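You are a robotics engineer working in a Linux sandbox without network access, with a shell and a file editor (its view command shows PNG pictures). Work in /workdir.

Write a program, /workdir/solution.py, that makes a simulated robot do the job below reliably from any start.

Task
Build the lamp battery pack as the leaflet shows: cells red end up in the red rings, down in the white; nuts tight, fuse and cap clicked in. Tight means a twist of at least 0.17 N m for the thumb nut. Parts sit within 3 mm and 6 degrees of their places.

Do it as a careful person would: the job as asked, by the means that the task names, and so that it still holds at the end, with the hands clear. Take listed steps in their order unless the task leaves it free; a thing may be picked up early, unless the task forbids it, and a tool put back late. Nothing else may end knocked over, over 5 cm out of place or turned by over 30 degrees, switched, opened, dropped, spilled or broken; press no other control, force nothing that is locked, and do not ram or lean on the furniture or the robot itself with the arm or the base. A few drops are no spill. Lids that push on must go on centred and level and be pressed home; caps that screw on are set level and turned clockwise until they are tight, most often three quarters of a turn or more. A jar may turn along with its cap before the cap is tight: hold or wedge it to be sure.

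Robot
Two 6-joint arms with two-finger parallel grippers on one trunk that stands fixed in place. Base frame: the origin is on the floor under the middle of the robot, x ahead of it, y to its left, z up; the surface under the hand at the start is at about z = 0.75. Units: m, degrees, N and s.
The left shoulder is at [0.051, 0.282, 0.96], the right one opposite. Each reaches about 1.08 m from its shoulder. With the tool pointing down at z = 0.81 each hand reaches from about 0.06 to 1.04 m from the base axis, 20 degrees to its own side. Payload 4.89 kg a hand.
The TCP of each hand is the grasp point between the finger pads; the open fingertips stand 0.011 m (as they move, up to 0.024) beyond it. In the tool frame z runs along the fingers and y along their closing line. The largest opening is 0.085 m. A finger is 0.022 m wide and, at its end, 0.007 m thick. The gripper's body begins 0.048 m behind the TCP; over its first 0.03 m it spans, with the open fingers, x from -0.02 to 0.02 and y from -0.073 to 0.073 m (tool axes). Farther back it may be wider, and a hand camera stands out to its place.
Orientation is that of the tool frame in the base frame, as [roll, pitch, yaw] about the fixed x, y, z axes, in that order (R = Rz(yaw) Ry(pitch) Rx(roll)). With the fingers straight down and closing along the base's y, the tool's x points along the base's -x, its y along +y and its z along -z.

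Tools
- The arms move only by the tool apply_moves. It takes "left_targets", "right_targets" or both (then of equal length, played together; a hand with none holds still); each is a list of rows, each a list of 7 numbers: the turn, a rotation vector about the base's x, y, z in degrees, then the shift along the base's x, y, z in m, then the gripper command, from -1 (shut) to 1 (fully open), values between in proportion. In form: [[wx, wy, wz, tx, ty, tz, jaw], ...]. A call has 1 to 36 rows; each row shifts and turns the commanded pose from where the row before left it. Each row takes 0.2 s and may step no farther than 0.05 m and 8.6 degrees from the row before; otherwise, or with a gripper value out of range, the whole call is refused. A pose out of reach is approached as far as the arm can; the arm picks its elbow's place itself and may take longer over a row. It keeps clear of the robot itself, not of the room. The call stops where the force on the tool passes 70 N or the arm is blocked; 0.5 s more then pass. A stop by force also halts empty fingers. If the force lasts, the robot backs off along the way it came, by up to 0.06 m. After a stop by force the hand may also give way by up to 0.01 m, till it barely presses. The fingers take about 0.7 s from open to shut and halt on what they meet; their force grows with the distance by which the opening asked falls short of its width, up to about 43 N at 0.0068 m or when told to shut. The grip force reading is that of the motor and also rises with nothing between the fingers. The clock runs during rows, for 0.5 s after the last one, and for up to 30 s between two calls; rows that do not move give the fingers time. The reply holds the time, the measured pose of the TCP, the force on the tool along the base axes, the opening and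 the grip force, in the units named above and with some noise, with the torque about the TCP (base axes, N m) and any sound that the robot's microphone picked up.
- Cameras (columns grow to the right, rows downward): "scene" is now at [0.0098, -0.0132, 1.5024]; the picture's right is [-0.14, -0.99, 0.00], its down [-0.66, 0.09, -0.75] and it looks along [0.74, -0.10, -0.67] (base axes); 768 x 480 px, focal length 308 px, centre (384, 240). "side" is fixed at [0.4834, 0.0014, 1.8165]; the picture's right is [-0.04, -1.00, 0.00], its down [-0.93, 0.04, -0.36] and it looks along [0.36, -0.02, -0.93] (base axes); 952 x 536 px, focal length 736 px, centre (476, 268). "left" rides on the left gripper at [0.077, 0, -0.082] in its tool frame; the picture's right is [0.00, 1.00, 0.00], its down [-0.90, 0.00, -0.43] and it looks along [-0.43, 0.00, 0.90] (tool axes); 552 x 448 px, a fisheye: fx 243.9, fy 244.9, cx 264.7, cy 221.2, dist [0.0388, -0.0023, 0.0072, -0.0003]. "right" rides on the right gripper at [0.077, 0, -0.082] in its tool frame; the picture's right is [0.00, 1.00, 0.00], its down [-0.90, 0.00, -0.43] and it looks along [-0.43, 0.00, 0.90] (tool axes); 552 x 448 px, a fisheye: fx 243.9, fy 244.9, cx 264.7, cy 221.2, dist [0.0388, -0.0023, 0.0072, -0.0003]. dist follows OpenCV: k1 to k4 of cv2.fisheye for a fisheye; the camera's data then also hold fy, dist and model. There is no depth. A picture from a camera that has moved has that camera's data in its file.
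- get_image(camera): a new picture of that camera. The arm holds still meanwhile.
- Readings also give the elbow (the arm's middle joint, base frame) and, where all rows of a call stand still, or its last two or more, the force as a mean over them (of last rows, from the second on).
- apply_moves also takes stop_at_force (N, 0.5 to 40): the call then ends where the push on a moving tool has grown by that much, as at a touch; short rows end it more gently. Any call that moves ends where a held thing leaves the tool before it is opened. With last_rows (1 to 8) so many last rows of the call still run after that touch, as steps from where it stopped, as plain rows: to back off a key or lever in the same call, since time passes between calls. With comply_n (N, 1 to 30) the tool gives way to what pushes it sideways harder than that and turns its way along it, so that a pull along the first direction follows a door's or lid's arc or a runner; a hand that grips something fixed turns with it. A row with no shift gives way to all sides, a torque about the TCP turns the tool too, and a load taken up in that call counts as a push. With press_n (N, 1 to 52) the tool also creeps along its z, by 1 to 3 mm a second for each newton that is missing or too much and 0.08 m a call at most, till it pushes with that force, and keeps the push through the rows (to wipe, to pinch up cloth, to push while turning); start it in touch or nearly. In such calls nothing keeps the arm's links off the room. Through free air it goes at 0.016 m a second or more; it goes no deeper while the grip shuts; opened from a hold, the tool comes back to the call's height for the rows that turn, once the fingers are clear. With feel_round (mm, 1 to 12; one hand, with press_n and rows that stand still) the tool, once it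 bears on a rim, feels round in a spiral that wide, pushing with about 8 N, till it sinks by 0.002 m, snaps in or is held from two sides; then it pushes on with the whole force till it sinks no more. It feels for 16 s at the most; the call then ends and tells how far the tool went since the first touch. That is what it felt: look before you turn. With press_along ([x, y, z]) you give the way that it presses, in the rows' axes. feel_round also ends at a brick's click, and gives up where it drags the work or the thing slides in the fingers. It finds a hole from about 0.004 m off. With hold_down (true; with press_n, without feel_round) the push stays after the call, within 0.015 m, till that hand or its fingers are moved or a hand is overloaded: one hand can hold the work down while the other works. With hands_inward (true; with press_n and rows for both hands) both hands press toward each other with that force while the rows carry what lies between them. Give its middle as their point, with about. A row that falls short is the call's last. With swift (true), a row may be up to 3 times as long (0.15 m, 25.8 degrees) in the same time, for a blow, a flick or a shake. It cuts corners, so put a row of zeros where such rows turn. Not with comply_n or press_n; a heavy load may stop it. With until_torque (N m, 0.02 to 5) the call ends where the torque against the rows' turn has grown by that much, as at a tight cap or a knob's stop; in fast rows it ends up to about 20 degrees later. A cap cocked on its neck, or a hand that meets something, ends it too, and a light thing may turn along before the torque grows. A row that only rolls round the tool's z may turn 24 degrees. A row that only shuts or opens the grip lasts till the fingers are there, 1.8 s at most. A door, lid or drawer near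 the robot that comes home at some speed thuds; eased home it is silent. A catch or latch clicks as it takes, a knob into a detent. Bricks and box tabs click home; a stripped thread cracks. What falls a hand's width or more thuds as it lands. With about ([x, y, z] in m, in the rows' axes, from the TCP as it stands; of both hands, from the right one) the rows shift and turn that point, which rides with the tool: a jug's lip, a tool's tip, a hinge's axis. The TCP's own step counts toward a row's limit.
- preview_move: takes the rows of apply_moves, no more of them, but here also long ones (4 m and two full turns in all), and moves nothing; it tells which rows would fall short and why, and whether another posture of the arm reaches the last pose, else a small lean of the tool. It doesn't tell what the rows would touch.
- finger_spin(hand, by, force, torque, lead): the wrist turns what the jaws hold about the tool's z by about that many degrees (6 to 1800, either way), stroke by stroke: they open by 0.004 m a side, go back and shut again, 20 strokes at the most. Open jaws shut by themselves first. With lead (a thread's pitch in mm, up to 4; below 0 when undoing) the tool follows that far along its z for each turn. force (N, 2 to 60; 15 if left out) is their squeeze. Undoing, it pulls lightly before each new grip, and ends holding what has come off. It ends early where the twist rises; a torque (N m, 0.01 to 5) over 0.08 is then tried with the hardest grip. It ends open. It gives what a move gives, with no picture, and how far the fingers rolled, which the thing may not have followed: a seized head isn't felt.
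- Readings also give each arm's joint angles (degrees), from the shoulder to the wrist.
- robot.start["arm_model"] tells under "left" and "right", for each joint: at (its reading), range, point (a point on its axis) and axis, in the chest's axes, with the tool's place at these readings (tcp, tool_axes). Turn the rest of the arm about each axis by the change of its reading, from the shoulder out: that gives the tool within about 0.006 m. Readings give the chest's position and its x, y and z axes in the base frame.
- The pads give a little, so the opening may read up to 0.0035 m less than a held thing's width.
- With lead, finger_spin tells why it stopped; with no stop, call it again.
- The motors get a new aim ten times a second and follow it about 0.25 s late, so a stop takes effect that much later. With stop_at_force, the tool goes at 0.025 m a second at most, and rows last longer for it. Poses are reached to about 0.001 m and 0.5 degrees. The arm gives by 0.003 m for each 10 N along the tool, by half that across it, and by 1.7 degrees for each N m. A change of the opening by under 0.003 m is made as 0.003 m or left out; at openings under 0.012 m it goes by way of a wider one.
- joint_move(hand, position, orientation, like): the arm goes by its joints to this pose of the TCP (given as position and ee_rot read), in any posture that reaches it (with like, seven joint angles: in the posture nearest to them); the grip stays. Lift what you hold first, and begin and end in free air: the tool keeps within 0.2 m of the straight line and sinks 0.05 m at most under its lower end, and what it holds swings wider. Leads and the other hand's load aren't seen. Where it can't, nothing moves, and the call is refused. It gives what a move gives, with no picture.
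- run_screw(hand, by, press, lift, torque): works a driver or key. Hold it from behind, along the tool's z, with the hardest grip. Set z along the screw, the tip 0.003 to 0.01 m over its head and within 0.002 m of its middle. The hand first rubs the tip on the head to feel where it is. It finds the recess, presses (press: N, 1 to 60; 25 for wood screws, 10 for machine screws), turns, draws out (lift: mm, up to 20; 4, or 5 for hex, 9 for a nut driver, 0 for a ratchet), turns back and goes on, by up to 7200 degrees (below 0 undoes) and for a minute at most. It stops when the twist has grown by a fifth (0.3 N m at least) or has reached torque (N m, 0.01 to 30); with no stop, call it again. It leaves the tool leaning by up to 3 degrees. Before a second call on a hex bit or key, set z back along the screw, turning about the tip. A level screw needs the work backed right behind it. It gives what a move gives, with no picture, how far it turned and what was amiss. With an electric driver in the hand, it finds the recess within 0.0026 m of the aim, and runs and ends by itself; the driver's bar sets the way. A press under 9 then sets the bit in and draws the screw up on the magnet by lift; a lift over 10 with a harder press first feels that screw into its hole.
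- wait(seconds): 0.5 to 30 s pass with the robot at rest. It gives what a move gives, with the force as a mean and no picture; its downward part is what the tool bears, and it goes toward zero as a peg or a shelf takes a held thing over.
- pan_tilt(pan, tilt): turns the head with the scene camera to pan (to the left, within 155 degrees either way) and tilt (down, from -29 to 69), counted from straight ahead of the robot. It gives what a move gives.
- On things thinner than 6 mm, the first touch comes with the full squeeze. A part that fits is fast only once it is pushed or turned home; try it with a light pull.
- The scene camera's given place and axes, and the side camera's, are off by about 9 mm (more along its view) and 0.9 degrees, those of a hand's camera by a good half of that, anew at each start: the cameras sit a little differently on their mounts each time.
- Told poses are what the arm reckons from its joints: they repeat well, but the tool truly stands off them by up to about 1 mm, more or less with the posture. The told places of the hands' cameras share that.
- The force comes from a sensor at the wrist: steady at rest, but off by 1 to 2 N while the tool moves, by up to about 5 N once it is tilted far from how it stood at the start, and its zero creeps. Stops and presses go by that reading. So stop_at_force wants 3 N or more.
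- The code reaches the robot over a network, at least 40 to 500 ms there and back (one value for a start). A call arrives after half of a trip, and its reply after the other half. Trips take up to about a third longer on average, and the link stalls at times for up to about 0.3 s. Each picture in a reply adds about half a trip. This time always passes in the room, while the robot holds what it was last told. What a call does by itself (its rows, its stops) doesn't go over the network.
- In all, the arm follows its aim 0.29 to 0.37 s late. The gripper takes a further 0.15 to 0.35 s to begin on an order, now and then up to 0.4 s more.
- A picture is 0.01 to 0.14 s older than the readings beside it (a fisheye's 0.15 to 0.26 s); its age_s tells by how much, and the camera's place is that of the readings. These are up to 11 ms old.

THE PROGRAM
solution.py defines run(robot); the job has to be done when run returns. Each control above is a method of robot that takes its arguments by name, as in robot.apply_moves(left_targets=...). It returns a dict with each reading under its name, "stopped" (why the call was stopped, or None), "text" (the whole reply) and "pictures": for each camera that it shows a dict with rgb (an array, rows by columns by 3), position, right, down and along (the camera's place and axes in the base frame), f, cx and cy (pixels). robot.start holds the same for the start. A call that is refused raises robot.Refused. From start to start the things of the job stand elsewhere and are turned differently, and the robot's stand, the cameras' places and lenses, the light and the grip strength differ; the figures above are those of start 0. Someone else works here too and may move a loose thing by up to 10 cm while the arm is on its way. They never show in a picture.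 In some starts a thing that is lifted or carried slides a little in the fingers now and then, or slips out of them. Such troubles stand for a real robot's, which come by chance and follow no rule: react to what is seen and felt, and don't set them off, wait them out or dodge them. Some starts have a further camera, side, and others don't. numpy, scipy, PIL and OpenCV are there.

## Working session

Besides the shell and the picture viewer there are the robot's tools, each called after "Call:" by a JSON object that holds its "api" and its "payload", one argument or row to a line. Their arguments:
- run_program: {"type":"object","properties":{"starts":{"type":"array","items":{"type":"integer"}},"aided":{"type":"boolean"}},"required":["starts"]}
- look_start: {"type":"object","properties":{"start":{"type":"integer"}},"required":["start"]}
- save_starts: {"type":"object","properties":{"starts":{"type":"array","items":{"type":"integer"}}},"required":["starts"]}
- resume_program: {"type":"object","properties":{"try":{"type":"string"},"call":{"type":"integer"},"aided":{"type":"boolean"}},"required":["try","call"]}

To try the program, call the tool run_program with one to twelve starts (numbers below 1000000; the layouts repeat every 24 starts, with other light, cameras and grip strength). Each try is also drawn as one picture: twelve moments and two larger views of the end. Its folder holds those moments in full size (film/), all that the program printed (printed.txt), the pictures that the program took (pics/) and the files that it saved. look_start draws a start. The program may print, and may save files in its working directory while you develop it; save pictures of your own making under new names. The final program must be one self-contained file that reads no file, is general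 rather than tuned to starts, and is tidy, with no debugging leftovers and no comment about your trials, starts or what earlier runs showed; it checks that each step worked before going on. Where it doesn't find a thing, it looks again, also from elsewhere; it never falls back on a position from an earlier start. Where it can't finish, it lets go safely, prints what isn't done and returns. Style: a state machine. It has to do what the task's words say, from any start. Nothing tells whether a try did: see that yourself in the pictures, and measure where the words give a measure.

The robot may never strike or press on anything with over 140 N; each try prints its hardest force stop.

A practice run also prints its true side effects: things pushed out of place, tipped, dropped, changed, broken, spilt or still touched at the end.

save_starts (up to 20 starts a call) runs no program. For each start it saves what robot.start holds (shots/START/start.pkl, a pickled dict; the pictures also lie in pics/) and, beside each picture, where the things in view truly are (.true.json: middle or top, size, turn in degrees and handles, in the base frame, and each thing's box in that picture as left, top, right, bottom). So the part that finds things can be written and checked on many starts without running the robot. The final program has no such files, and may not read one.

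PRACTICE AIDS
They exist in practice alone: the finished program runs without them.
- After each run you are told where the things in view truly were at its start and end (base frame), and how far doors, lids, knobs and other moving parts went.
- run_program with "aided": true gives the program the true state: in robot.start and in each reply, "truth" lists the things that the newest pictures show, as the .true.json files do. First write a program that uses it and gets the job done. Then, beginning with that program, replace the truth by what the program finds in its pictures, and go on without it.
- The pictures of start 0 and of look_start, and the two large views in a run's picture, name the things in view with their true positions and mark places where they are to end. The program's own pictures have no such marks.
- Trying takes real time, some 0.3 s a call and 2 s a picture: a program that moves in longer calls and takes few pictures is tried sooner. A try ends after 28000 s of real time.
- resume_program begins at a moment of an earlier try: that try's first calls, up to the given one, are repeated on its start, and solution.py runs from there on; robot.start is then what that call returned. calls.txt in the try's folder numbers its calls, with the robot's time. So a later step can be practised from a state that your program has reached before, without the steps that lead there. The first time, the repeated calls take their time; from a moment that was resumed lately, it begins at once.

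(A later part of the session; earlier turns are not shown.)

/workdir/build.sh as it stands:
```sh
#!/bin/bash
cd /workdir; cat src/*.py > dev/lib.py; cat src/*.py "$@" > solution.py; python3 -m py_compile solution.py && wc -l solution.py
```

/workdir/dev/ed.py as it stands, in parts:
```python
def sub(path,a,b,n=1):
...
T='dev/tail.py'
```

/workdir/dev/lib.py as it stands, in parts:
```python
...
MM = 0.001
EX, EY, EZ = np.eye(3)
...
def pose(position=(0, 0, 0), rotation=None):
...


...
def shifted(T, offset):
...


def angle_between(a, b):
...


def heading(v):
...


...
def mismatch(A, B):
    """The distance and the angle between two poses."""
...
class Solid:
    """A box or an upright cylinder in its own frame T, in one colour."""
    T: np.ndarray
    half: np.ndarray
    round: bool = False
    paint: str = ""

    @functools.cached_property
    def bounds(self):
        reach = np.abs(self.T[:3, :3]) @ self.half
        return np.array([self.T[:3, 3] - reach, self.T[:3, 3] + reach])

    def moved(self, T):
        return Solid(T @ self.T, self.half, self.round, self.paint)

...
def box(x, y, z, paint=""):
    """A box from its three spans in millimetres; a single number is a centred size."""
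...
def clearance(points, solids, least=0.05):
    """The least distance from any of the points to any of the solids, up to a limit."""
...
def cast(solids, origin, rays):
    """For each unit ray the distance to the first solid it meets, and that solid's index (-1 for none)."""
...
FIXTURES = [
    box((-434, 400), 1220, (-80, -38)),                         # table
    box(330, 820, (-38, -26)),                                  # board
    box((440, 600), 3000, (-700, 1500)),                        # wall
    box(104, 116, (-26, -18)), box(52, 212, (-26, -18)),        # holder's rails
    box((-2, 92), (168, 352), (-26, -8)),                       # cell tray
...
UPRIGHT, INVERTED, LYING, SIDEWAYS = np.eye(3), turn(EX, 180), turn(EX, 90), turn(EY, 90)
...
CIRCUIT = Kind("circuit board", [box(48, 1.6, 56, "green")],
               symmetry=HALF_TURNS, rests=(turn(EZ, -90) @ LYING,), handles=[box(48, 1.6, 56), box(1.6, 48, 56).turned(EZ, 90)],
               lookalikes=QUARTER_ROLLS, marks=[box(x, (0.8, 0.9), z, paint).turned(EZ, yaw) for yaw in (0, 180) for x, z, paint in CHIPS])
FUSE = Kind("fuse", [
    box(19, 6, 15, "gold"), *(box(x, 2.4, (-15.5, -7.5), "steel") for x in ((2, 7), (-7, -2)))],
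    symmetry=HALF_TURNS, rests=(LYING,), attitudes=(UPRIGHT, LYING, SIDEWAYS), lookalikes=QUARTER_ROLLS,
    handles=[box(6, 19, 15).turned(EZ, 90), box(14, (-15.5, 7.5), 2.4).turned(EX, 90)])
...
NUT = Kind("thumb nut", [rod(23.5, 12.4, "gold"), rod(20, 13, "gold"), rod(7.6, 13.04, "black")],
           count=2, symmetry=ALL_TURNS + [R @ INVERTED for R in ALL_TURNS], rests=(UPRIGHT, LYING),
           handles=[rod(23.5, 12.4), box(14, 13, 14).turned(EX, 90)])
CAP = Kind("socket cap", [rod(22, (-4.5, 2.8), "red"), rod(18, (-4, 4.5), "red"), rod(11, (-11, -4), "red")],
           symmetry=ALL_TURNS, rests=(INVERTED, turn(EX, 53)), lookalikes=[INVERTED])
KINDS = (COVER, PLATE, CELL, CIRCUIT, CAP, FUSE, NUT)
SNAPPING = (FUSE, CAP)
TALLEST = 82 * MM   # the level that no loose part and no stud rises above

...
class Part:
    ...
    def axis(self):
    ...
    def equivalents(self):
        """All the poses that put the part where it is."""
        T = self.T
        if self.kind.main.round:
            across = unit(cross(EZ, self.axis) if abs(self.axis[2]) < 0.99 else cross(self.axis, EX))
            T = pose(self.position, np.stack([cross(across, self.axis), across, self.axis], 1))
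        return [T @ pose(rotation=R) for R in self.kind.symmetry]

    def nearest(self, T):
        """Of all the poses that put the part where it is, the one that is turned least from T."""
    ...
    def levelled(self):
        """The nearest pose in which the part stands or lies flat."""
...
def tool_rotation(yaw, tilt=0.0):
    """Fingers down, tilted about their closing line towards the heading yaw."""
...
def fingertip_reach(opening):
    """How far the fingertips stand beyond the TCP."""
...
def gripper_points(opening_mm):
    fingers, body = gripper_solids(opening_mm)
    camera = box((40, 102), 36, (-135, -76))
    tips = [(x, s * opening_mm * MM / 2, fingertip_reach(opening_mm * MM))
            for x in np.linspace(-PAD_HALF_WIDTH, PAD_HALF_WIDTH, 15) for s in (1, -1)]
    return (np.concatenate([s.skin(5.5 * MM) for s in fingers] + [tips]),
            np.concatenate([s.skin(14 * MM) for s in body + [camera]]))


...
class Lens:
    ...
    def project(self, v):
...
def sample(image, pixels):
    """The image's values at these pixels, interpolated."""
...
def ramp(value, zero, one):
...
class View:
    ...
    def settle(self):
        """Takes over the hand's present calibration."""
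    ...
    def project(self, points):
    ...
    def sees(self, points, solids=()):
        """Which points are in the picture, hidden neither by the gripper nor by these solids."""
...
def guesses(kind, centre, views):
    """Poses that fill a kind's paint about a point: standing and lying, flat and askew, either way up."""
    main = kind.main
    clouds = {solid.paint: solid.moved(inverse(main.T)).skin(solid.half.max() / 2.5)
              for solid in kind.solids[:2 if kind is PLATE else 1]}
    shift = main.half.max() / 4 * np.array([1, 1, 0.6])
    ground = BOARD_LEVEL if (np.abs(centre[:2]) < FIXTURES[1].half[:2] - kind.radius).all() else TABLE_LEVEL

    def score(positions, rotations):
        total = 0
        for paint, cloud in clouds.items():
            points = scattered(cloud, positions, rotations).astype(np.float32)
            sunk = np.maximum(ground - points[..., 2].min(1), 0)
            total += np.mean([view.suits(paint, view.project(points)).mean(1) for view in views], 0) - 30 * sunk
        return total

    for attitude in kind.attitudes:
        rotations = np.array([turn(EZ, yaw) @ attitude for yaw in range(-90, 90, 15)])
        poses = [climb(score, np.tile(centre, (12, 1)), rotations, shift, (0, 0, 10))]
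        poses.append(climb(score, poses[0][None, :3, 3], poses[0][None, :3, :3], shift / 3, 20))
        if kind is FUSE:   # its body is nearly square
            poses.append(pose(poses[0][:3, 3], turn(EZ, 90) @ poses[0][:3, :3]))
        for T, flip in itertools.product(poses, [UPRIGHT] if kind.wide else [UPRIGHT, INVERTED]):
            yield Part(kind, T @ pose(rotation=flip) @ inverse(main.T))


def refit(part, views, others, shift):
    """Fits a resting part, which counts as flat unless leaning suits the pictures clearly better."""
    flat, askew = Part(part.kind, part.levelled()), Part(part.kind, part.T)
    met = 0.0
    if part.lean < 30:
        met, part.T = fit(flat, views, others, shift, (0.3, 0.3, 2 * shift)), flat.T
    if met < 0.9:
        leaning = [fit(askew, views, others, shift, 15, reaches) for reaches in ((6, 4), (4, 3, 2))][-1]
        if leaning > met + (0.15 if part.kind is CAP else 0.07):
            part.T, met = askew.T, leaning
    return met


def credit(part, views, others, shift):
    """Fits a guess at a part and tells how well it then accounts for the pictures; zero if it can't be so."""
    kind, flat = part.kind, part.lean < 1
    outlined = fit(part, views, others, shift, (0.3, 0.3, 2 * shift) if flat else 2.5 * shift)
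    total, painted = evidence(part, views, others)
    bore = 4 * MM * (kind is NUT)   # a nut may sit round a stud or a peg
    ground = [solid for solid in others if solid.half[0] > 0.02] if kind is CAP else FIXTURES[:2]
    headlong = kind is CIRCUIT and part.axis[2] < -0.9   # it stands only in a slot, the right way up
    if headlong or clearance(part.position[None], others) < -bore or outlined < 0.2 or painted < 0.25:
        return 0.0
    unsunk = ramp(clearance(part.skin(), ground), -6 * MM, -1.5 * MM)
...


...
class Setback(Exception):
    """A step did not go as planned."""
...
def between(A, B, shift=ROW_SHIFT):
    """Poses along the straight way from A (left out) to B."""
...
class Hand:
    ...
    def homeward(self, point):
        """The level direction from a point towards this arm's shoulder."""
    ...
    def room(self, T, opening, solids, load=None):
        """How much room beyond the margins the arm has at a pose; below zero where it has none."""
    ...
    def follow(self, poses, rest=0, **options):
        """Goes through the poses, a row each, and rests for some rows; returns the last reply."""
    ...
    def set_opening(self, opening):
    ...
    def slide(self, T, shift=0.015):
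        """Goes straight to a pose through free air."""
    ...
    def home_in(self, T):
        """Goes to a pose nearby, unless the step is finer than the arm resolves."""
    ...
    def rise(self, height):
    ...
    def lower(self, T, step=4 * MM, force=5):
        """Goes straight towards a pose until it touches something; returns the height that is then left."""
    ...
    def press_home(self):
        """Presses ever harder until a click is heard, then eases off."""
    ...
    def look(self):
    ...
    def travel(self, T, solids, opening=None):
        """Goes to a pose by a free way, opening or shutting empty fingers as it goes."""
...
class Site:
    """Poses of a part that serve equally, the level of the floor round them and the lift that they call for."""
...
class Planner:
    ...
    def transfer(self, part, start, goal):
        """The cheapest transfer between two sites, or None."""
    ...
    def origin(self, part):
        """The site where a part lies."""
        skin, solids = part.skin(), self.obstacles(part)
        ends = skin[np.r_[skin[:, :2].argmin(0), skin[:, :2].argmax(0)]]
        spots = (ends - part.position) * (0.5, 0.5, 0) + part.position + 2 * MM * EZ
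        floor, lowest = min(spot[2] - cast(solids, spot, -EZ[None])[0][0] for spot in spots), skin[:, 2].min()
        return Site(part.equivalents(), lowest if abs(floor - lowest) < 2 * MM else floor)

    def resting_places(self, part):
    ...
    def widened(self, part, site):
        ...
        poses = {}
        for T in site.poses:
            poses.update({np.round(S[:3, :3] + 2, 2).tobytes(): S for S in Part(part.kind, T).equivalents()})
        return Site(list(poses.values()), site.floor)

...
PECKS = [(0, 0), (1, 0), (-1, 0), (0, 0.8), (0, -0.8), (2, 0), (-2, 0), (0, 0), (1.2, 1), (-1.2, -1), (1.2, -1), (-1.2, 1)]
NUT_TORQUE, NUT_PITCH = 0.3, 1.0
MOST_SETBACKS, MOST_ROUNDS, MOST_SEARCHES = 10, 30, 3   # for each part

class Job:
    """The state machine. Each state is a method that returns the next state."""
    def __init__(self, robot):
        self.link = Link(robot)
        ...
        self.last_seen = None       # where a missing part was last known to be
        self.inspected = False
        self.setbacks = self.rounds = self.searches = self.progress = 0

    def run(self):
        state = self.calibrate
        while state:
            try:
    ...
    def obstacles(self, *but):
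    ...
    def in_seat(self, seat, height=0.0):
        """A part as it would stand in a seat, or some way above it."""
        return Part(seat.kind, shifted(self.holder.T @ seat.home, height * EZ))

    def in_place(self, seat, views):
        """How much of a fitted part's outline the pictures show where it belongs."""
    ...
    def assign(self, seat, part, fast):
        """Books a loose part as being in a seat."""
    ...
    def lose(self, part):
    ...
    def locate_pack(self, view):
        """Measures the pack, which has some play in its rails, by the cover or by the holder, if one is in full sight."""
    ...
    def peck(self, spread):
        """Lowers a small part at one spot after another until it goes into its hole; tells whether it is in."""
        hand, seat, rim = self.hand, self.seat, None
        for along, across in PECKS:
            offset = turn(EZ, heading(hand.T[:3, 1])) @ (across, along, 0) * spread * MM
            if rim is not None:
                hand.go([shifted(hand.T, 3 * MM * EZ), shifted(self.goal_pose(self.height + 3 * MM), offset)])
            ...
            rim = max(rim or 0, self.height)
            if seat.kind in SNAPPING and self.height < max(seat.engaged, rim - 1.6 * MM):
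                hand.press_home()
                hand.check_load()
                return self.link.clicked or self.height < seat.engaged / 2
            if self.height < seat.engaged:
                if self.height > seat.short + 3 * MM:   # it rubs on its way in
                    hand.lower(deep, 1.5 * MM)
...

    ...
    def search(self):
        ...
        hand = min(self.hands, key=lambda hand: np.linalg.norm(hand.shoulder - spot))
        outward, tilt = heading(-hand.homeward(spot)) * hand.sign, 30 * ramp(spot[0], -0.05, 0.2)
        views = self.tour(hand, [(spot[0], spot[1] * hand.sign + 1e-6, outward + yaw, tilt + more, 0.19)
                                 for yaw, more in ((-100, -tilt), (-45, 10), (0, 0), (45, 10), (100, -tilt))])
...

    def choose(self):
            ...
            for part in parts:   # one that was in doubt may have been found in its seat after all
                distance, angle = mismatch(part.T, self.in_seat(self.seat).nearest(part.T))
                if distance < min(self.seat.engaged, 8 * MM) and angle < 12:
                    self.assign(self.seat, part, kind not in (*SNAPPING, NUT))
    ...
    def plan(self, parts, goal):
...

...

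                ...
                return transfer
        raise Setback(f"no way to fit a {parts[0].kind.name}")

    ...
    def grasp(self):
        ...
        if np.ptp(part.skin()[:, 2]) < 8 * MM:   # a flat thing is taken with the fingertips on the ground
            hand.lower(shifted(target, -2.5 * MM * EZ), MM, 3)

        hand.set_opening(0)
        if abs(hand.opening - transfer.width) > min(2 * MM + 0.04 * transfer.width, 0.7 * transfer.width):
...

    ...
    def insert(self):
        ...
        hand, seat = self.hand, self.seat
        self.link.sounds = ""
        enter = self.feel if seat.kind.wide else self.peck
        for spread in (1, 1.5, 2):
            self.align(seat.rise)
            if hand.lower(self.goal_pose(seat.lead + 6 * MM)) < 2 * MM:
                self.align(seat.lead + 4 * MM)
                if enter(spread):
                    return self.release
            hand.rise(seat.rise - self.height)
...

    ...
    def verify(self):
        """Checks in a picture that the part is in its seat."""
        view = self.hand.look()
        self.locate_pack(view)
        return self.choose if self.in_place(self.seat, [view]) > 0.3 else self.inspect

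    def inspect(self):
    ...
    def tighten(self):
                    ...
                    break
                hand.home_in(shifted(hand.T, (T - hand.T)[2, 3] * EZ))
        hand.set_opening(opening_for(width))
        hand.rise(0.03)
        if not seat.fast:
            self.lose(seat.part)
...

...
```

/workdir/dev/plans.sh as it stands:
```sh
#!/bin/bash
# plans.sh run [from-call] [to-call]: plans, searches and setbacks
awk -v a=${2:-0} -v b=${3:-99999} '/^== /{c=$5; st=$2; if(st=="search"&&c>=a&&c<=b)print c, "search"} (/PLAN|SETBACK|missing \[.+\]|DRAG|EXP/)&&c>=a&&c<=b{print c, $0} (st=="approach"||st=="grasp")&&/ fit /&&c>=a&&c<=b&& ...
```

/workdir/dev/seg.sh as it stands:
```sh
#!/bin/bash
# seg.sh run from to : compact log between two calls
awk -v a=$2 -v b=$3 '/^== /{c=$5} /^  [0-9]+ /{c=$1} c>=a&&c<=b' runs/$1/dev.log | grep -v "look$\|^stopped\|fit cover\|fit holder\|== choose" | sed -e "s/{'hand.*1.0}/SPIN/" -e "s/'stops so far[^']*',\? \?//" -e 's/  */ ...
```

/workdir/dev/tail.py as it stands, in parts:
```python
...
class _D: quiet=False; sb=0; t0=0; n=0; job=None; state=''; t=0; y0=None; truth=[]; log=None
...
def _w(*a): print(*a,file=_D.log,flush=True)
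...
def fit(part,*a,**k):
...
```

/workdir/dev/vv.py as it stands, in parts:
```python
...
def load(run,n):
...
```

View /tmp/vv.png

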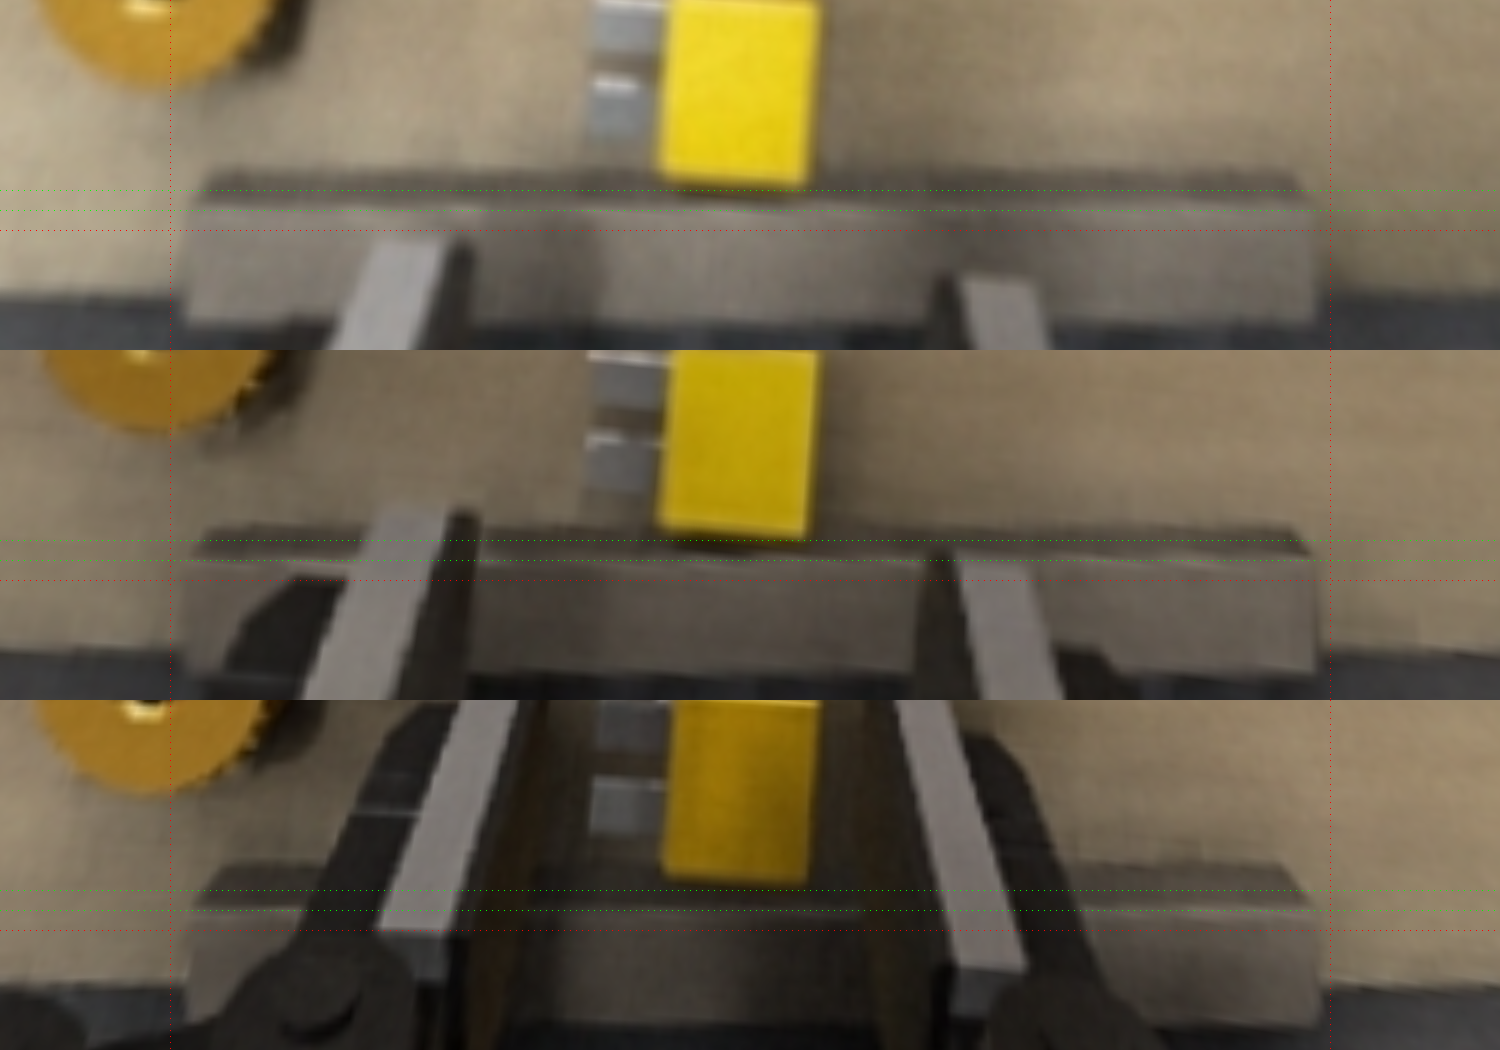

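```bash
cd /workdir/dev && export OMP_NUM_THREADS=1; python3 - <<'E'
from vv import *
import glob
run='018_start45'
V=[load(run,int(f[-8:-4])) for f in sorted(glob.glob(f'/workdir/runs/{run}/v0*.pkl'))[:28]]
late=load(run,393)
for v in V:   # use the final calibration
    S=pickle.load(open(f'/workdir/runs/{run}/v0393.pkl','rb'))['snap']
    for side,jig,mount,grey,*_ in S['hands']:
        if side==v.hand.side: v.hand.jig,v.hand.mount=jig,mount
    v.settle()
ims=[]
items=[(FIXTURES[4],(0,-100),(70,40)),(FIXTURES[4],(0,100),(70,40)),(FIXTURES[5],(45,260),(130,220)),(FIXTURES[6],(-90,200),(80,40)),(FIXTURES[7],(-90,290),(50,40)),(FIXTURES[8],(-90,360),(50,50)),(FIXTURES[9],(-90,-220),(90,160)),(FIXTURES[3],(50,0),(40,140))]
for s,c,size in items:
    z=s.bounds[1][2]; c3=np.array([c[0]*MM,c[1]*MM,z])
    vs=[v for v in V if v.sees(c3[None]+2*MM*EZ)[0]]
    v=min(vs,key=lambda v:np.linalg.norm(v.eye-c3)*(1+angle_between(v.eye-c3,EZ)/40))
    k=max(size)/450
    xs=(np.arange(450)-225)*k+c[0]; ys=(np.arange(450)-225)*k+c[1]
    P=np.stack(np.meshgrid(xs*MM,ys*MM,[z],indexing='ij'),-1)[:,:,0]
    im=sample(v.rgb,v.project(P)).copy()
    b=s.bounds*1e3
    f=lambda x,y:(int((y-c[1])/k+225),int((x-c[0])/k+225))
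    cv2.rectangle(im,f(b[0,0],b[0,1]),f(b[1,0],b[1,1]),(255,0,0),1); cv2.putText(im,'%.2f mm/px'%k,(5,15),0,0.5,(255,255,0))
    ims.append(im)
cv2.imwrite('/tmp/vv.png',np.vstack([np.hstack(ims[:4]),np.hstack(ims[4:])])[...,::-1])
E
```

```text
(no output)
```

View /tmp/vv.png

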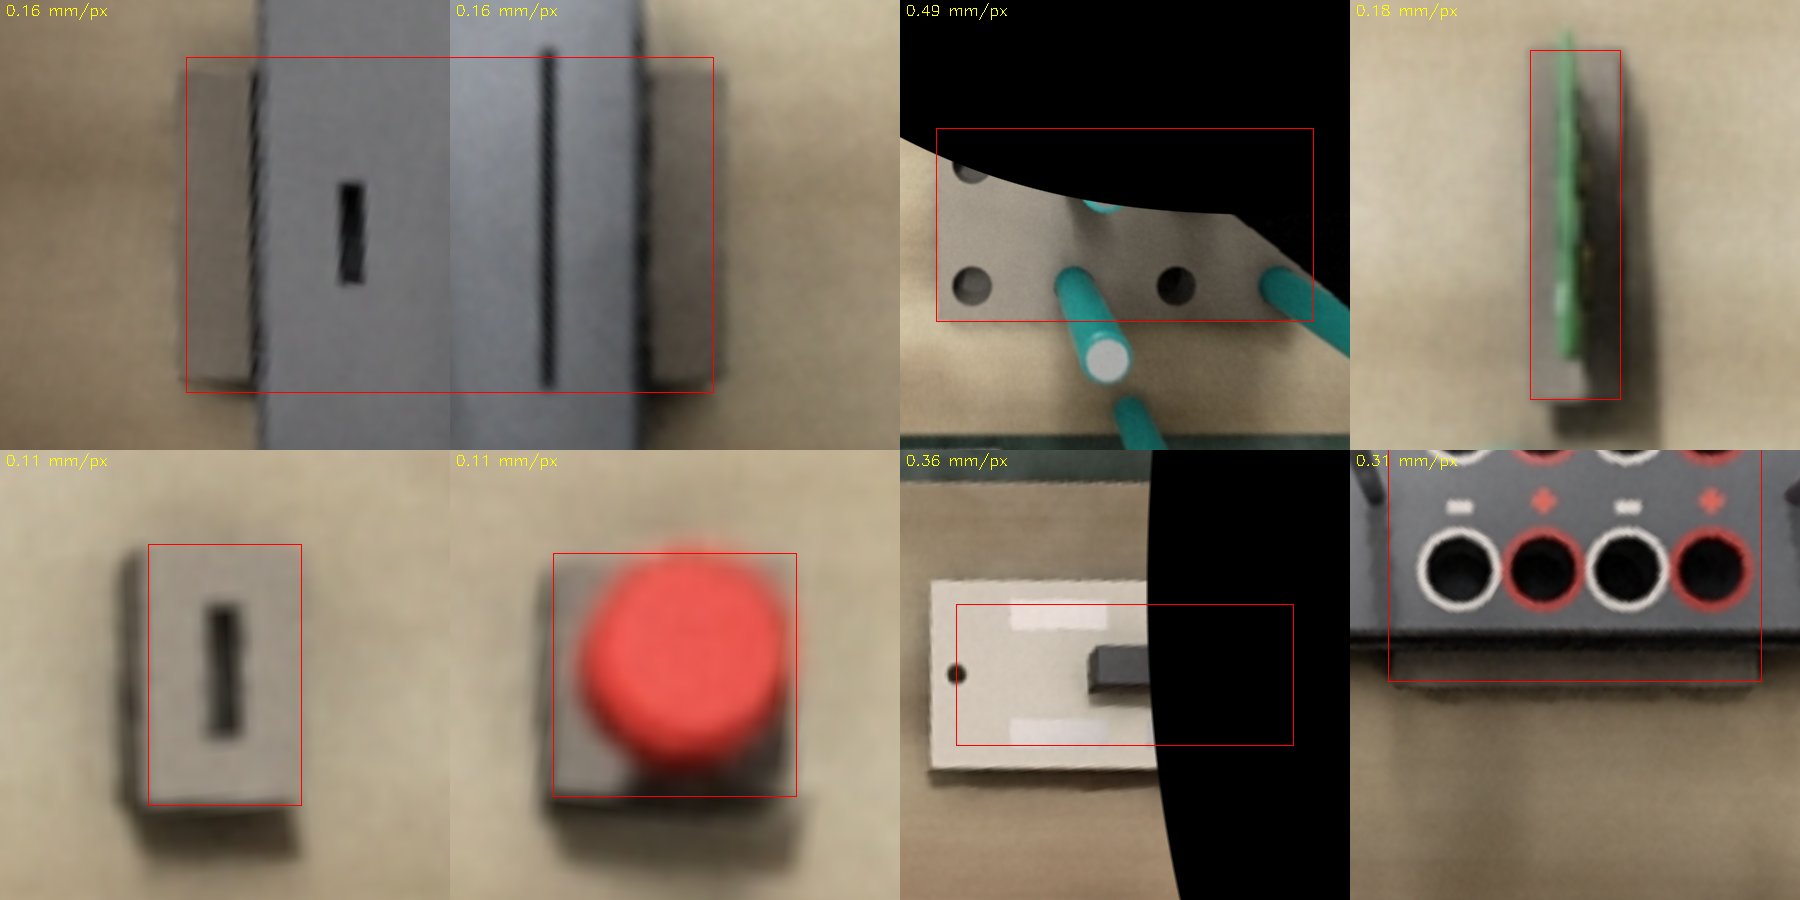

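```bash
cd /workdir/dev && cat ed.py && python3 - <<'E'
from ed import *
sub(K,'box(104, 116, (-26, -18)), box(52, 212, (-26, -18)),        # holder\'s rails','box(109, 114, (-26, -18)), box(50, 216, (-26, -18)),        # holder\'s rails')
sub(K,'SNAPPING = (FUSE, CAP)\n','SNAPPING = {FUSE: 1.1 * MM, CAP: 2.2 * MM}   # how far each sinks into its hole, at the least, before it needs a push\n')
sub(K,'''    T: np.ndarray

    @property
    def position''','''    T: np.ndarray
    sided: bool = False     # its top is told from its bottom even if they look alike

    @property
    def position''')
sub(K,'for R in self.kind.symmetry]','for R in self.kind.symmetry if R[2, 2] > 0 or not self.sided]')
sub(A,'np.concatenate([s.skin(14 * MM) for s in body + [camera]]))','np.concatenate([s.skin((14 if s.round else 8) * MM) for s in body + [camera]]))')
sub(F,'[UPRIGHT] if kind.wide else [UPRIGHT, INVERTED]):','[UPRIGHT] if kind.wide or kind is NUT else [UPRIGHT, INVERTED]):')
sub(F,'''def refit(part, views, others, shift):
    """Fits a resting part, which counts as flat unless leaning suits the pictures clearly better."""
    flat, askew = Part(part.kind, part.levelled()), Part(part.kind, part.T)
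    met = 0.0
    if part.lean < 30:
        met, part.T = fit(flat, views, others, shift, (0.3, 0.3, 2 * shift)), flat.T
    if met < 0.9:
        leaning = [fit(askew, views, others, shift, 15, reaches) for reaches in ((6, 4), (4, 3, 2))][-1]
        if leaning > met + (0.15 if part.kind is CAP else 0.07):
''','''def gaps_below(part, others):
    """How far a part's lowest point is above what lies beneath it, at a few spots."""
    skin = part.skin()
    ends = skin[np.r_[skin[:, :2].argmin(0), skin[:, :2].argmax(0)]]
    spots = (ends + part.position) * (0.5, 0.5, 0) + skin[:, 2].max() * EZ
    return np.array([cast(others, spot, -EZ[None])[0][0] for spot in spots]) - np.ptp(skin[:, 2])


def refit(part, views, others, shift):
    """Fits a resting part, which counts as flat unless leaning suits the pictures clearly better."""
    flat, askew = Part(part.kind, part.levelled()), Part(part.kind, part.T)
    met = 0.0
    if part.lean < 30:
        gap, doubt = min(gaps_below(flat, others), key=abs), shift
        if abs(gap) < 3.5 * MM:   # it lies on something known
            flat.T, doubt = shifted(flat.T, -gap * EZ), (shift, shift, 0.4)
        met, part.T = fit(flat, views, others, doubt, (0.3, 0.3, 2 * shift)), flat.T
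    if met < 0.9:
        leaning = [fit(askew, views, others, shift, 15, reaches) for reaches in ((6, 4), (4, 3, 2))][-1]
        if leaning > met + (0.15 if part.kind is CAP or 0 < met < 0.45 else 0.07):
''')
sub(F,'''    bore = 4 * MM * (kind is NUT)   # a nut may sit round a stud or a peg
''','''    bulky = [solid for solid in others if solid.half[0] > 4 * MM or kind is not NUT]   # a nut may sit round a stud or a peg
''')
sub(F,'clearance(part.position[None], others) < -bore or','clearance(part.position[None], bulky) < 0 or')
sub(P,'''        skin, solids = part.skin(), self.obstacles(part)
        ends = skin[np.r_[skin[:, :2].argmin(0), skin[:, :2].argmax(0)]]
        spots = (ends - part.position) * (0.5, 0.5, 0) + part.position + 2 * MM * EZ
        floor, lowest = min(spot[2] - cast(solids, spot, -EZ[None])[0][0] for spot in spots), skin[:, 2].min()
        return Site(part.equivalents(), lowest if abs(floor - lowest) < 2 * MM else floor)
''','''        gap = gaps_below(part, self.obstacles(part)).max()
        return Site(part.equivalents(), part.skin()[:, 2].min() - (gap if abs(gap) > 2 * MM else 0))
''')
sub(P,'for S in Part(part.kind, T).equivalents()})','for S in Part(part.kind, T, part.sided).equivalents()})')

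sub(J,'''        return Part(seat.kind, shifted(self.holder.T @ seat.home, height * EZ))''','''        return Part(seat.kind, shifted(self.holder.T @ seat.home, height * EZ), sided=True)''')
sub(J,'''                distance, angle = mismatch(part.T, self.in_seat(self.seat).nearest(part.T))
''','''                home = self.in_seat(self.seat).T
                distance, angle = mismatch(part.nearest(home), home)
''')
sub(J,'''        hand, seat, rim = self.hand, self.seat, None
        for along, across in PECKS:
''','''        hand, seat, rim = self.hand, self.seat, None
        snaps = seat.kind in SNAPPING
        for along, across in [BESIDE_THE_HOLE] * snaps + PECKS:
''')
sub(J,'''            if seat.kind in SNAPPING and self.height < max(seat.engaged, rim - 1.6 * MM):
''','''            if snaps and self.height < rim - SNAPPING[seat.kind]:
''')
sub(J,'''            if self.height < seat.engaged:
                if self.height > seat.short''','''            if not snaps and self.height < seat.engaged:
                if self.height > seat.short''')
sub(J,'''NUT_TORQUE,''','''BESIDE_THE_HOLE = (3.5, 0)   # where a snapping part first feels for the level of the rim
NUT_TORQUE,''')
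sub(J,'''        raise Setback(f"no way to fit a {parts[0].kind.name}")''','''        self.lose(parts[0])   # it may lie otherwise than it seemed to
        raise Setback(f"no way to fit a {parts[0].kind.name}")''')
sub(J,'''            hand.lower(shifted(target, -2.5 * MM * EZ), MM, 3)
''','''            hand.lower(shifted(target, -2.5 * MM * EZ), MM, 3)
            part.T = shifted(part.T, RIDE_UP * EZ)
''')
sub(J,'''MOST_SETBACKS,''','''RIDE_UP = 1.5 * MM   # how far a flat thing rises between pads that shut with their tips on the ground
MOST_SETBACKS,''',) if False else None
sub(J,'''NUT_TORQUE, NUT_PITCH = 0.3, 1.0
''','''RIDE_UP = 1.5 * MM   # how far a flat thing rises between pads that shut with their tips on the ground
NUT_TORQUE, NUT_PITCH = 0.3, 1.0
''')
sub(J,'''            self.inspected = False
        hand.rise(0.03)
        return self.verify if seat else self.choose
''','''            self.inspected = False
        else:
            part.T = shifted(part.T, (self.transfer.goal - part.T)[2, 3] * EZ)
        hand.rise(0.03)
        return self.verify if seat else self.choose
''')
sub(J,'''        view = self.hand.look()
        self.locate_pack(view)
        return self.choose if self.in_place(self.seat, [view]) > 0.3 else self.inspect
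''','''        view, seat = self.hand.look(), self.seat
        self.locate_pack(view)
        doubtful = seat.kind in SNAPPING and not seat.fast
        return self.inspect if doubtful or self.in_place(seat, [view]) < 0.3 else self.choose
''')
sub(J,'''        self.link.sounds = ""
        self.hand.home_in(shifted(T, 0.015 * EZ))
        self.hand.lower(shifted(T, -3 * MM * EZ), 2 * MM)
        self.hand.press_home()
        self.assign(seat, seat.part, self.link.clicked or abs(self.hand.T[2, 3] - T[2, 3]) < 2 * MM)
        self.hand.rise(0.035)
        return self.verify
''','''        hand, self.link.sounds = self.hand, ""
        hand.home_in(shifted(T, 0.015 * EZ))
        if hand.lower(shifted(T, -5 * MM * EZ), 2 * MM) > 1.5 * MM:
            hand.press_home()
        self.assign(seat, seat.part, self.link.clicked or abs(hand.T[2, 3] - T[2, 3]) < 2 * MM)
        hand.rise(0.035)
        if not seat.fast:
            self.lose(seat.part)
            raise Setback(f"the {seat.kind.name} does not click in")
        return self.verify
''')
sub(J,'''                hand.home_in(shifted(hand.T, (T - hand.T)[2, 3] * EZ))
        hand.set_opening''','''                hand.home_in(shifted(hand.T, (T - hand.T)[2, 3] * EZ))
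            else:   # its thread takes only one way up, so it has to be turned over
                self.loose.append(Part(NUT, self.in_seat(seat).T @ pose(rotation=INVERTED), sided=True))
        hand.set_opening''')
sub(J,'''        outward, tilt = heading(-hand.homeward(spot)) * hand.sign, 30 * ramp(spot[0], -0.05, 0.2)
''','''        outward = heading(-hand.homeward(spot)) * hand.sign + 15 * (self.rounds % 3 - 1)
        tilt = 30 * ramp(spot[0], -0.05, 0.2)
''')
E
cd .. && ./build.sh dev/tail.py && grep -n "nearest(" src/*.py; for r in runs/017_start*; do echo -n "$r: "; dev/plans.sh ${r#runs/} | grep -c "circuit.*DRAG"; done
```

```text
def sub(path,a,b,n=1):
    path='/workdir/'+path; s=open(path).read(); assert s.count(a)>=1,(path,a); open(path,'w').write(s.replace(a,b) if n==0 else s.replace(a,b,n))
G,K,A,C,V,F,H,P,J=['src/%s.py'%n for n in '10_geometry 20_kit 30_arm 40_camera 45_vision 47_find 50_hand 60_plan 70_job'.split()]
T='dev/tail.py'
2047 solution.py
src/20_kit.py:116:    def nearest(self, T):
src/70_job.py:87:        part.T = self.in_seat(seat, 0 if fast else seat.engaged / 2).nearest(part.T)
src/70_job.py:92:        goal = self.in_seat(self.seat, height).nearest(goal) if self.seat else shifted(goal, height * EZ)
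src/70_job.py:287:                distance, angle = mismatch(part.nearest(home), home)
runs/017_start10: 5
runs/017_start12: 3
runs/017_start13: 0
runs/017_start15: 0
runs/017_start2: 0
runs/017_start21: 0
runs/017_start23: 0
runs/017_start3: 3
runs/017_start4: 0
runs/017_start5: 0
runs/017_start6: 0
runs/017_start8: 6
```

```bash
cd /workdir && for r in 017_start10 017_start12 017_start8 017_start3; do echo "--- $r"; dev/plans.sh $r | grep "circuit" | cut -c1-120 | head -12; done; n=$(dev/plans.sh 017_start8 | grep "circuit.*DRAG" | head -1 | cut -d' ' -f1); W=170 dev/seg.sh 017_start8 $n $((n+10))
```

```text
--- 017_start10
235 PLAN circuit board left [-90 202 5] -> [-90 152 5] DRAG cost 0 tilts [0, 0] camera 78 hold [-0 0 -51]
254 PLAN circuit board left [-89 197 4] -> [-89 147 4] DRAG cost 0 tilts [0, 0] camera -83 hold [-0 -0 -51]
273 PLAN circuit board left [-89 197 4] -> [-89 147 4] DRAG cost 0 tilts [0, 0] camera -85 hold [-0 -1 -51]
292 PLAN circuit board left [-89 197 4] -> [-89 147 4] DRAG cost 0 tilts [0, 0] camera -86 hold [-0 -1. -51]
311 PLAN circuit board left [-89 197 4] -> [0 79 12. ] seat cost 0 tilts [23, 22] camera 180 hold [-19 0. 30]
321 EXP drop circuit board [-89 198 92]
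321 !! SETBACK the circuit board has left the left hand
327 missing [circuit board]
337 missing [circuit board]
381 PLAN circuit board left [-89 197 5] -> [-64 154. 5] DRAG cost 0 tilts [0, 0] camera -136 hold [0 -0 -51]
390 missing [circuit board]
401 missing [circuit board]
--- 017_start12
286 PLAN circuit board left [-90 201 6] -> [-0 79 11] seat cost 0 tilts [15, 15] camera -180 hold [-18 0. 39]
296 EXP drop circuit board [0 79 93]
296 !! SETBACK the circuit board has left the left hand
315 PLAN circuit board left [6. 79 14] -> [-0 79 11] seat cost 5 tilts [55, 53] camera 90 hold [-0. -10 25]
322 !! SETBACK the fingers met something on their way down to the circuit board
337 PLAN circuit board right [4 78 15] -> [-65. 118 15] DRAG cost 0 tilts [0, 0] camera 176 hold [-31. 2 51]
359 PLAN circuit board right [8 79 15] -> [-61 119 15] DRAG cost 0 tilts [0, 0] camera 2 hold [38 -1 -47]
384 PLAN circuit board right [2 80. 17] -> [-67 120. 17] DRAG cost 0 tilts [0, 0] camera -4 hold [32 2 -51. ]
395 missing [circuit board]
408 missing [circuit board]
452 PLAN circuit board right [6 80. 15] -> [-0 79 11] seat cost 6 tilts [6, 53] camera 0 hold [29 0. 45]
456 !! SETBACK the circuit board is not between the fingers
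--- 017_start8
235 PLAN circuit board left [-90. 200 6] -> [0 80 11] seat cost 0 tilts [15, 15] camera -180 hold [-18 0. 39]
245 EXP drop circuit board [-13 106 127]
245 !! SETBACK the circuit board has left the left hand
261 PLAN circuit board left [-13 136 -25] -> [-159. 136 -25] DRAG cost 0 tilts [0, 0] camera -180 hold [0 -24 -0. ]
283 PLAN circuit board left [-13 134 -26] -> [-159. 134 -26] DRAG cost 0 tilts [0, 0] camera 180 hold [0 -24 -0]
294 missing [circuit board]
305 missing [circuit board]
349 PLAN circuit board left [-12 137 -26] -> [-159. 137 -26] DRAG cost 0 tilts [0, 0] camera 180 hold [0 -24 -0]
372 PLAN circuit board left [-13 135 -25] -> [-159. 135 -25] DRAG cost 0 tilts [0, 0] camera -180 hold [0 25. -0]
393 PLAN circuit board left [-15 135 -26] -> [-159. 135 -26] DRAG cost 0 tilts [0, 0] camera 180 hold [0 -24 -0]
415 PLAN circuit board left [-15 135 -25] -> [-159. 135 -25] DRAG cost 0 tilts [0, 0] camera -180 hold [-0. -24 -0]
425 missing [circuit board]
--- 017_start3
291 PLAN circuit board left [-90. 201 4] -> [-0 79 11] seat cost 0 tilts [15, 15] camera 180 hold [-18 0. 39]
301 EXP drop circuit board [-89 200 41]
301 !! SETBACK the circuit board has left the left hand
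317 PLAN circuit board left [-90. 201 4] -> [-90. 151 4] DRAG cost 0 tilts [0, 0] camera 90 hold [0. 0 -51]
337 PLAN circuit board left [-90 201 5] -> [-90 151 5] DRAG cost 0 tilts [0, 0] camera 72 hold [0 -0 -51]
356 PLAN circuit board left [-89 201. 5] -> [-89 151. 5] DRAG cost 0 tilts [0, 0] camera 82 hold [0. -0 -51]
365 missing [circuit board]
376 missing [circuit board]
420 PLAN circuit board left [-89 197 4. ] -> [-0 79 11] seat cost 1 tilts [30, 30] camera 180 hold [-20 0. 29. ]
425 PLAN circuit board left [-89. 198. 2] -> [-0 79 11] seat cost 1 tilts [29, 30] camera 180 hold [-20 0. 29. ]
437 !! SETBACK the circuit board does not go into its seat
459 PLAN circuit board left [-85 201 10] -> [0 79 11] seat cost 1 tilts [16, 15] camera -180 hold [-18 0. 39]
 missing 
 PLAN circuit board left [-13.3 136.3 -25.7] -> [-159. 136.3 -25.7] DRAG cost 0.0 tilts [0, 0] camera -180 hold [0.1 -24.6 -0. ]
== approach
 262 r36 [-13.5 137.1 163.3] F [0.6 -1.5 0.4] w25.5 
 263 r8 [-13.3 137.1 54.6] F [0.3 -0.8 0.9] w25.5 
 265 r18 [-13. 135.3 43.5] F [-0.4 -1.1 0.5] w25.5 
 fit circuit board met 0.50 [-13.8 136. -25.8] mv [-0.5 -0.3 -0. ] [0.2 -0.1 0.1] err [-0.8 0. -0.8] tt 90 yaw 0.0
 fit circuit board met 0.46 [-13.9 136. -26.3] mv [-0.6 -0.3 -0.6] [-0.1 -3. 0.2] err [-0.9 -0. -1.3] tt 90 yaw 0.0
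 fit circuit board met 0.50 [-14.7 136.1 -24.7] mv [-0.8 0.1 1.6] [0.8 2.2 -1.1] err [-1.7 0.1 0.3] tt 90 yaw 0.0
 fit circuit board met 0.98 [-13.8 136.1 -25.8] mv [0. 0.1 -0. ] [0.1 -0. -0.2] err [-0.8 0.1 -0.8] tt 90 yaw 0.0
== drag
 267 r2 [-14.2 136.6 43.8] F [0.2 -1. 0.9] w25.5 
 268 r25 {sf: 3} [-14.1 136.3 0.1] F [0.4 -0.5 1.1] w25.5 [TOUCH 25]
 269 r36 {pn: 4} [-85.5 135.1 -1.4] F [3.3 -1.9 4.3] w25.5 
 270 r36 {pn: 4} [-157.7 135.3 -1.6] F [2.9 -1.2 3.6] w25.5 
 271 r1 {pn: 4} [-159.6 134.7 -1.6] F [2.4 -0.7 2.6] w25.5 
```

```bash
cd /workdir && echo /workdir/runs/017_start8/s0261.pkl > dev/resume.txt && ls runs/017_start8/s026*.pkl && cat > dev/exp.py <<'E'
def _exp(self):
    part=[p for p in self.loose if p.kind is CIRCUIT][0]; hand=self.hand=self.hands[0]; _D.state='exp'
    _w('axis',part.axis*100,part.position*1e3)
    width=0.056 if abs(part.axis[0])>0.7 else 0.048
    yaw=heading(part.axis)+(90 if width>0.05 else 0)
    def tool(p,yaw): R=tool_rotation(yaw); return pose(p-fingertip_reach(width+0.006)*R[:,2],R)
    yaw=max((yaw,yaw+180),key=lambda y:hand.room(tool(part.position+3*MM*EZ,y),width+0.006,self.obstacles(part)))
    T=tool(part.position,yaw)
    hand.travel(shifted(T,0.04*EZ),self.obstacles(),width+0.006); hand.look()
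    hand.lower(shifted(T,-5*MM*EZ),MM,3); hand.look()
    hand.set_opening(width-0.004); hand.follow([],rest=3); hand.look()
    hand.follow(between(hand.T,shifted(hand.T,-0.03*EX),3*MM)); hand.look()
    hand.set_opening(0); hand.follow([],rest=3); hand.look()
    hand.rise(0.03); hand.look()
    hand.slide(shifted(hand.T,-0.04*EX+0.03*EZ)); hand.look()
    for t in _D.truth:
        if t['name']=='circuit board': _w(t)
Job.calibrate=_exp
E
```

```text
runs/017_start8/s0261.pkl
```

Call:
{"api": "resume_program", "payload": {
  "try": "017_start8",
  "call": 261,
  "aided": true
}}

```text
start 8: the program ran to its end; ended at 609 s after 18 calls; force stops 0; side effects: none; picture: runs/019_start8/film.png
truly, at the start (base frame, m): battery cell middle [0.939, 0.146, 0.794], turned 88.0 degrees; battery cell middle [0.915, 0.225, 0.798], turned -90.0 degrees; battery cell middle [0.979, 0.254, 0.794], turned 66.0 degrees; battery cell middle [0.915, 0.325, 0.798], turned -90.0 degrees; battery cell middle [0.825, 0.176, 0.794], turned -164.0 degrees; battery cell middle [0.855, 0.225, 0.798], turned -90.0 degrees; battery cell middle [0.827, 0.312, 0.794], turned -47.0 degrees; battery cell middle [0.855, 0.275, 0.798], turned -90.0 degrees; circuit board middle [0.75, 0.191, 0.794], turned -90.0 degrees; contact plate middle [0.75, -0.23, 0.779], turned -90.0 degrees; pack cover middle [1.004, -0.304, 0.81], turned -178.0 degrees; plug fuse middle [0.655, 0.394, 0.753], turned 158.0 degrees; thumb nut middle [0.72, -0.08, 0.768], turned -20.0 degrees; thumb nut middle [0.837, -0.262, 0.768], turned 33.0 degrees; socket cap middle [0.75, 0.35, 0.777], turned -90.0 degrees; cell holder middle [0.84, -0.01, 0.814], turned -90.0 degrees
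truly, at the end (base frame, m): battery cell middle [0.819, -0.022, 0.8], turned 88.0 degrees; battery cell middle [0.819, -0.046, 0.8], turned 180.0 degrees; battery cell middle [0.861, -0.022, 0.8], turned 21.0 degrees; battery cell middle [0.861, -0.046, 0.8], turned 180.0 degrees; battery cell middle [0.819, 0.026, 0.8], turned -119.0 degrees; battery cell middle [0.819, 0.002, 0.8], turned -179.0 degrees; battery cell middle [0.861, 0.026, 0.8], turned -77.0 degrees; battery cell middle [0.861, 0.002, 0.8], turned 180.0 degrees; circuit board middle [0.824, 0.126, 0.763], turned -1.0 degrees; contact plate middle [0.75, -0.23, 0.779], turned -90.0 degrees; pack cover middle [1.004, -0.304, 0.81], turned -178.0 degrees; plug fuse middle [0.655, 0.394, 0.753], turned 158.0 degrees; thumb nut middle [0.72, -0.08, 0.768], turned -20.0 degrees; thumb nut middle [0.837, -0.262, 0.768], turned 33.0 degrees; socket cap middle [0.75, 0.35, 0.777], turned -90.0 degrees; battery project board middle [0.84, -0.01, 0.765], turned -90.0 degrees
```

```bash
cd /workdir && cut -c1-200 runs/019_start8/dev.log; cd dev; python3 vv.py 019_start8 raw $(ls ../runs/019_start8/v*.pkl | sed 's/.*v0//;s/.pkl//' | head -6)
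```

```text
axis [ -0.7 100.   -0.2] [-13.3 136.3 -25.7]
  262 t584 l rows35  [-12.8 137.1  34.8] F [ 0.8 -0.5  1.3] w54.3  
  263 look
  264 t592 l rows36 {'sf': 3} [-13.6 136.6  -0.9] F [ 0.2 -1.   0.7] w54.3  
  265 t594 l rows10 {'sf': 3} [-13.3 136.7  -5.4] F [ 0.5 -0.4  1.3] w54.3  ['TOUCH 7']
  266 look
  267 t596 l rows1  [-12.8 136.5  -2.2] F [ 0.8 -0.7  6.5] w44.5  
  268 t597 l rows3  [-12.8 136.5  -2.2] F [ 0.7 -0.7  6.4] w44.5  
  269 look
  270 t600 l rows10  [-41.4 137.1  -2.5] F [ 3.3 -0.5  5.5] w44.7  
  271 look
  272 t603 l rows1  [-41.4 136.9  -0.3] F [ 3.1 -0.5 10.3] w0.0  
  273 t604 l rows3  [-41.8 136.9  -0.3] F [ 1.9 -0.7 10.6] w0.0  
  274 look
  275 t606 l rows5  [-43.  136.2  24.9] F [ 0.  -0.8  0.8] w0.0  
  276 t607 l rows2  [-42.1 137.3  29.7] F [-0.1 -1.   0.3] w0.0  
  277 look
  278 t609 l rows5  [-81.9 137.3  59.2] F [ 0.7 -0.7  0.5] w0.0  
  279 look
{'name': 'circuit board', 'centre': [0.824, 0.126, 0.763], 'size': [0.002, 0.048, 0.056], 'yaw': -1.0, 'tilt': 90, 'foot_top_z': [0.762, 0.764]}
cpu 1.281346646
```

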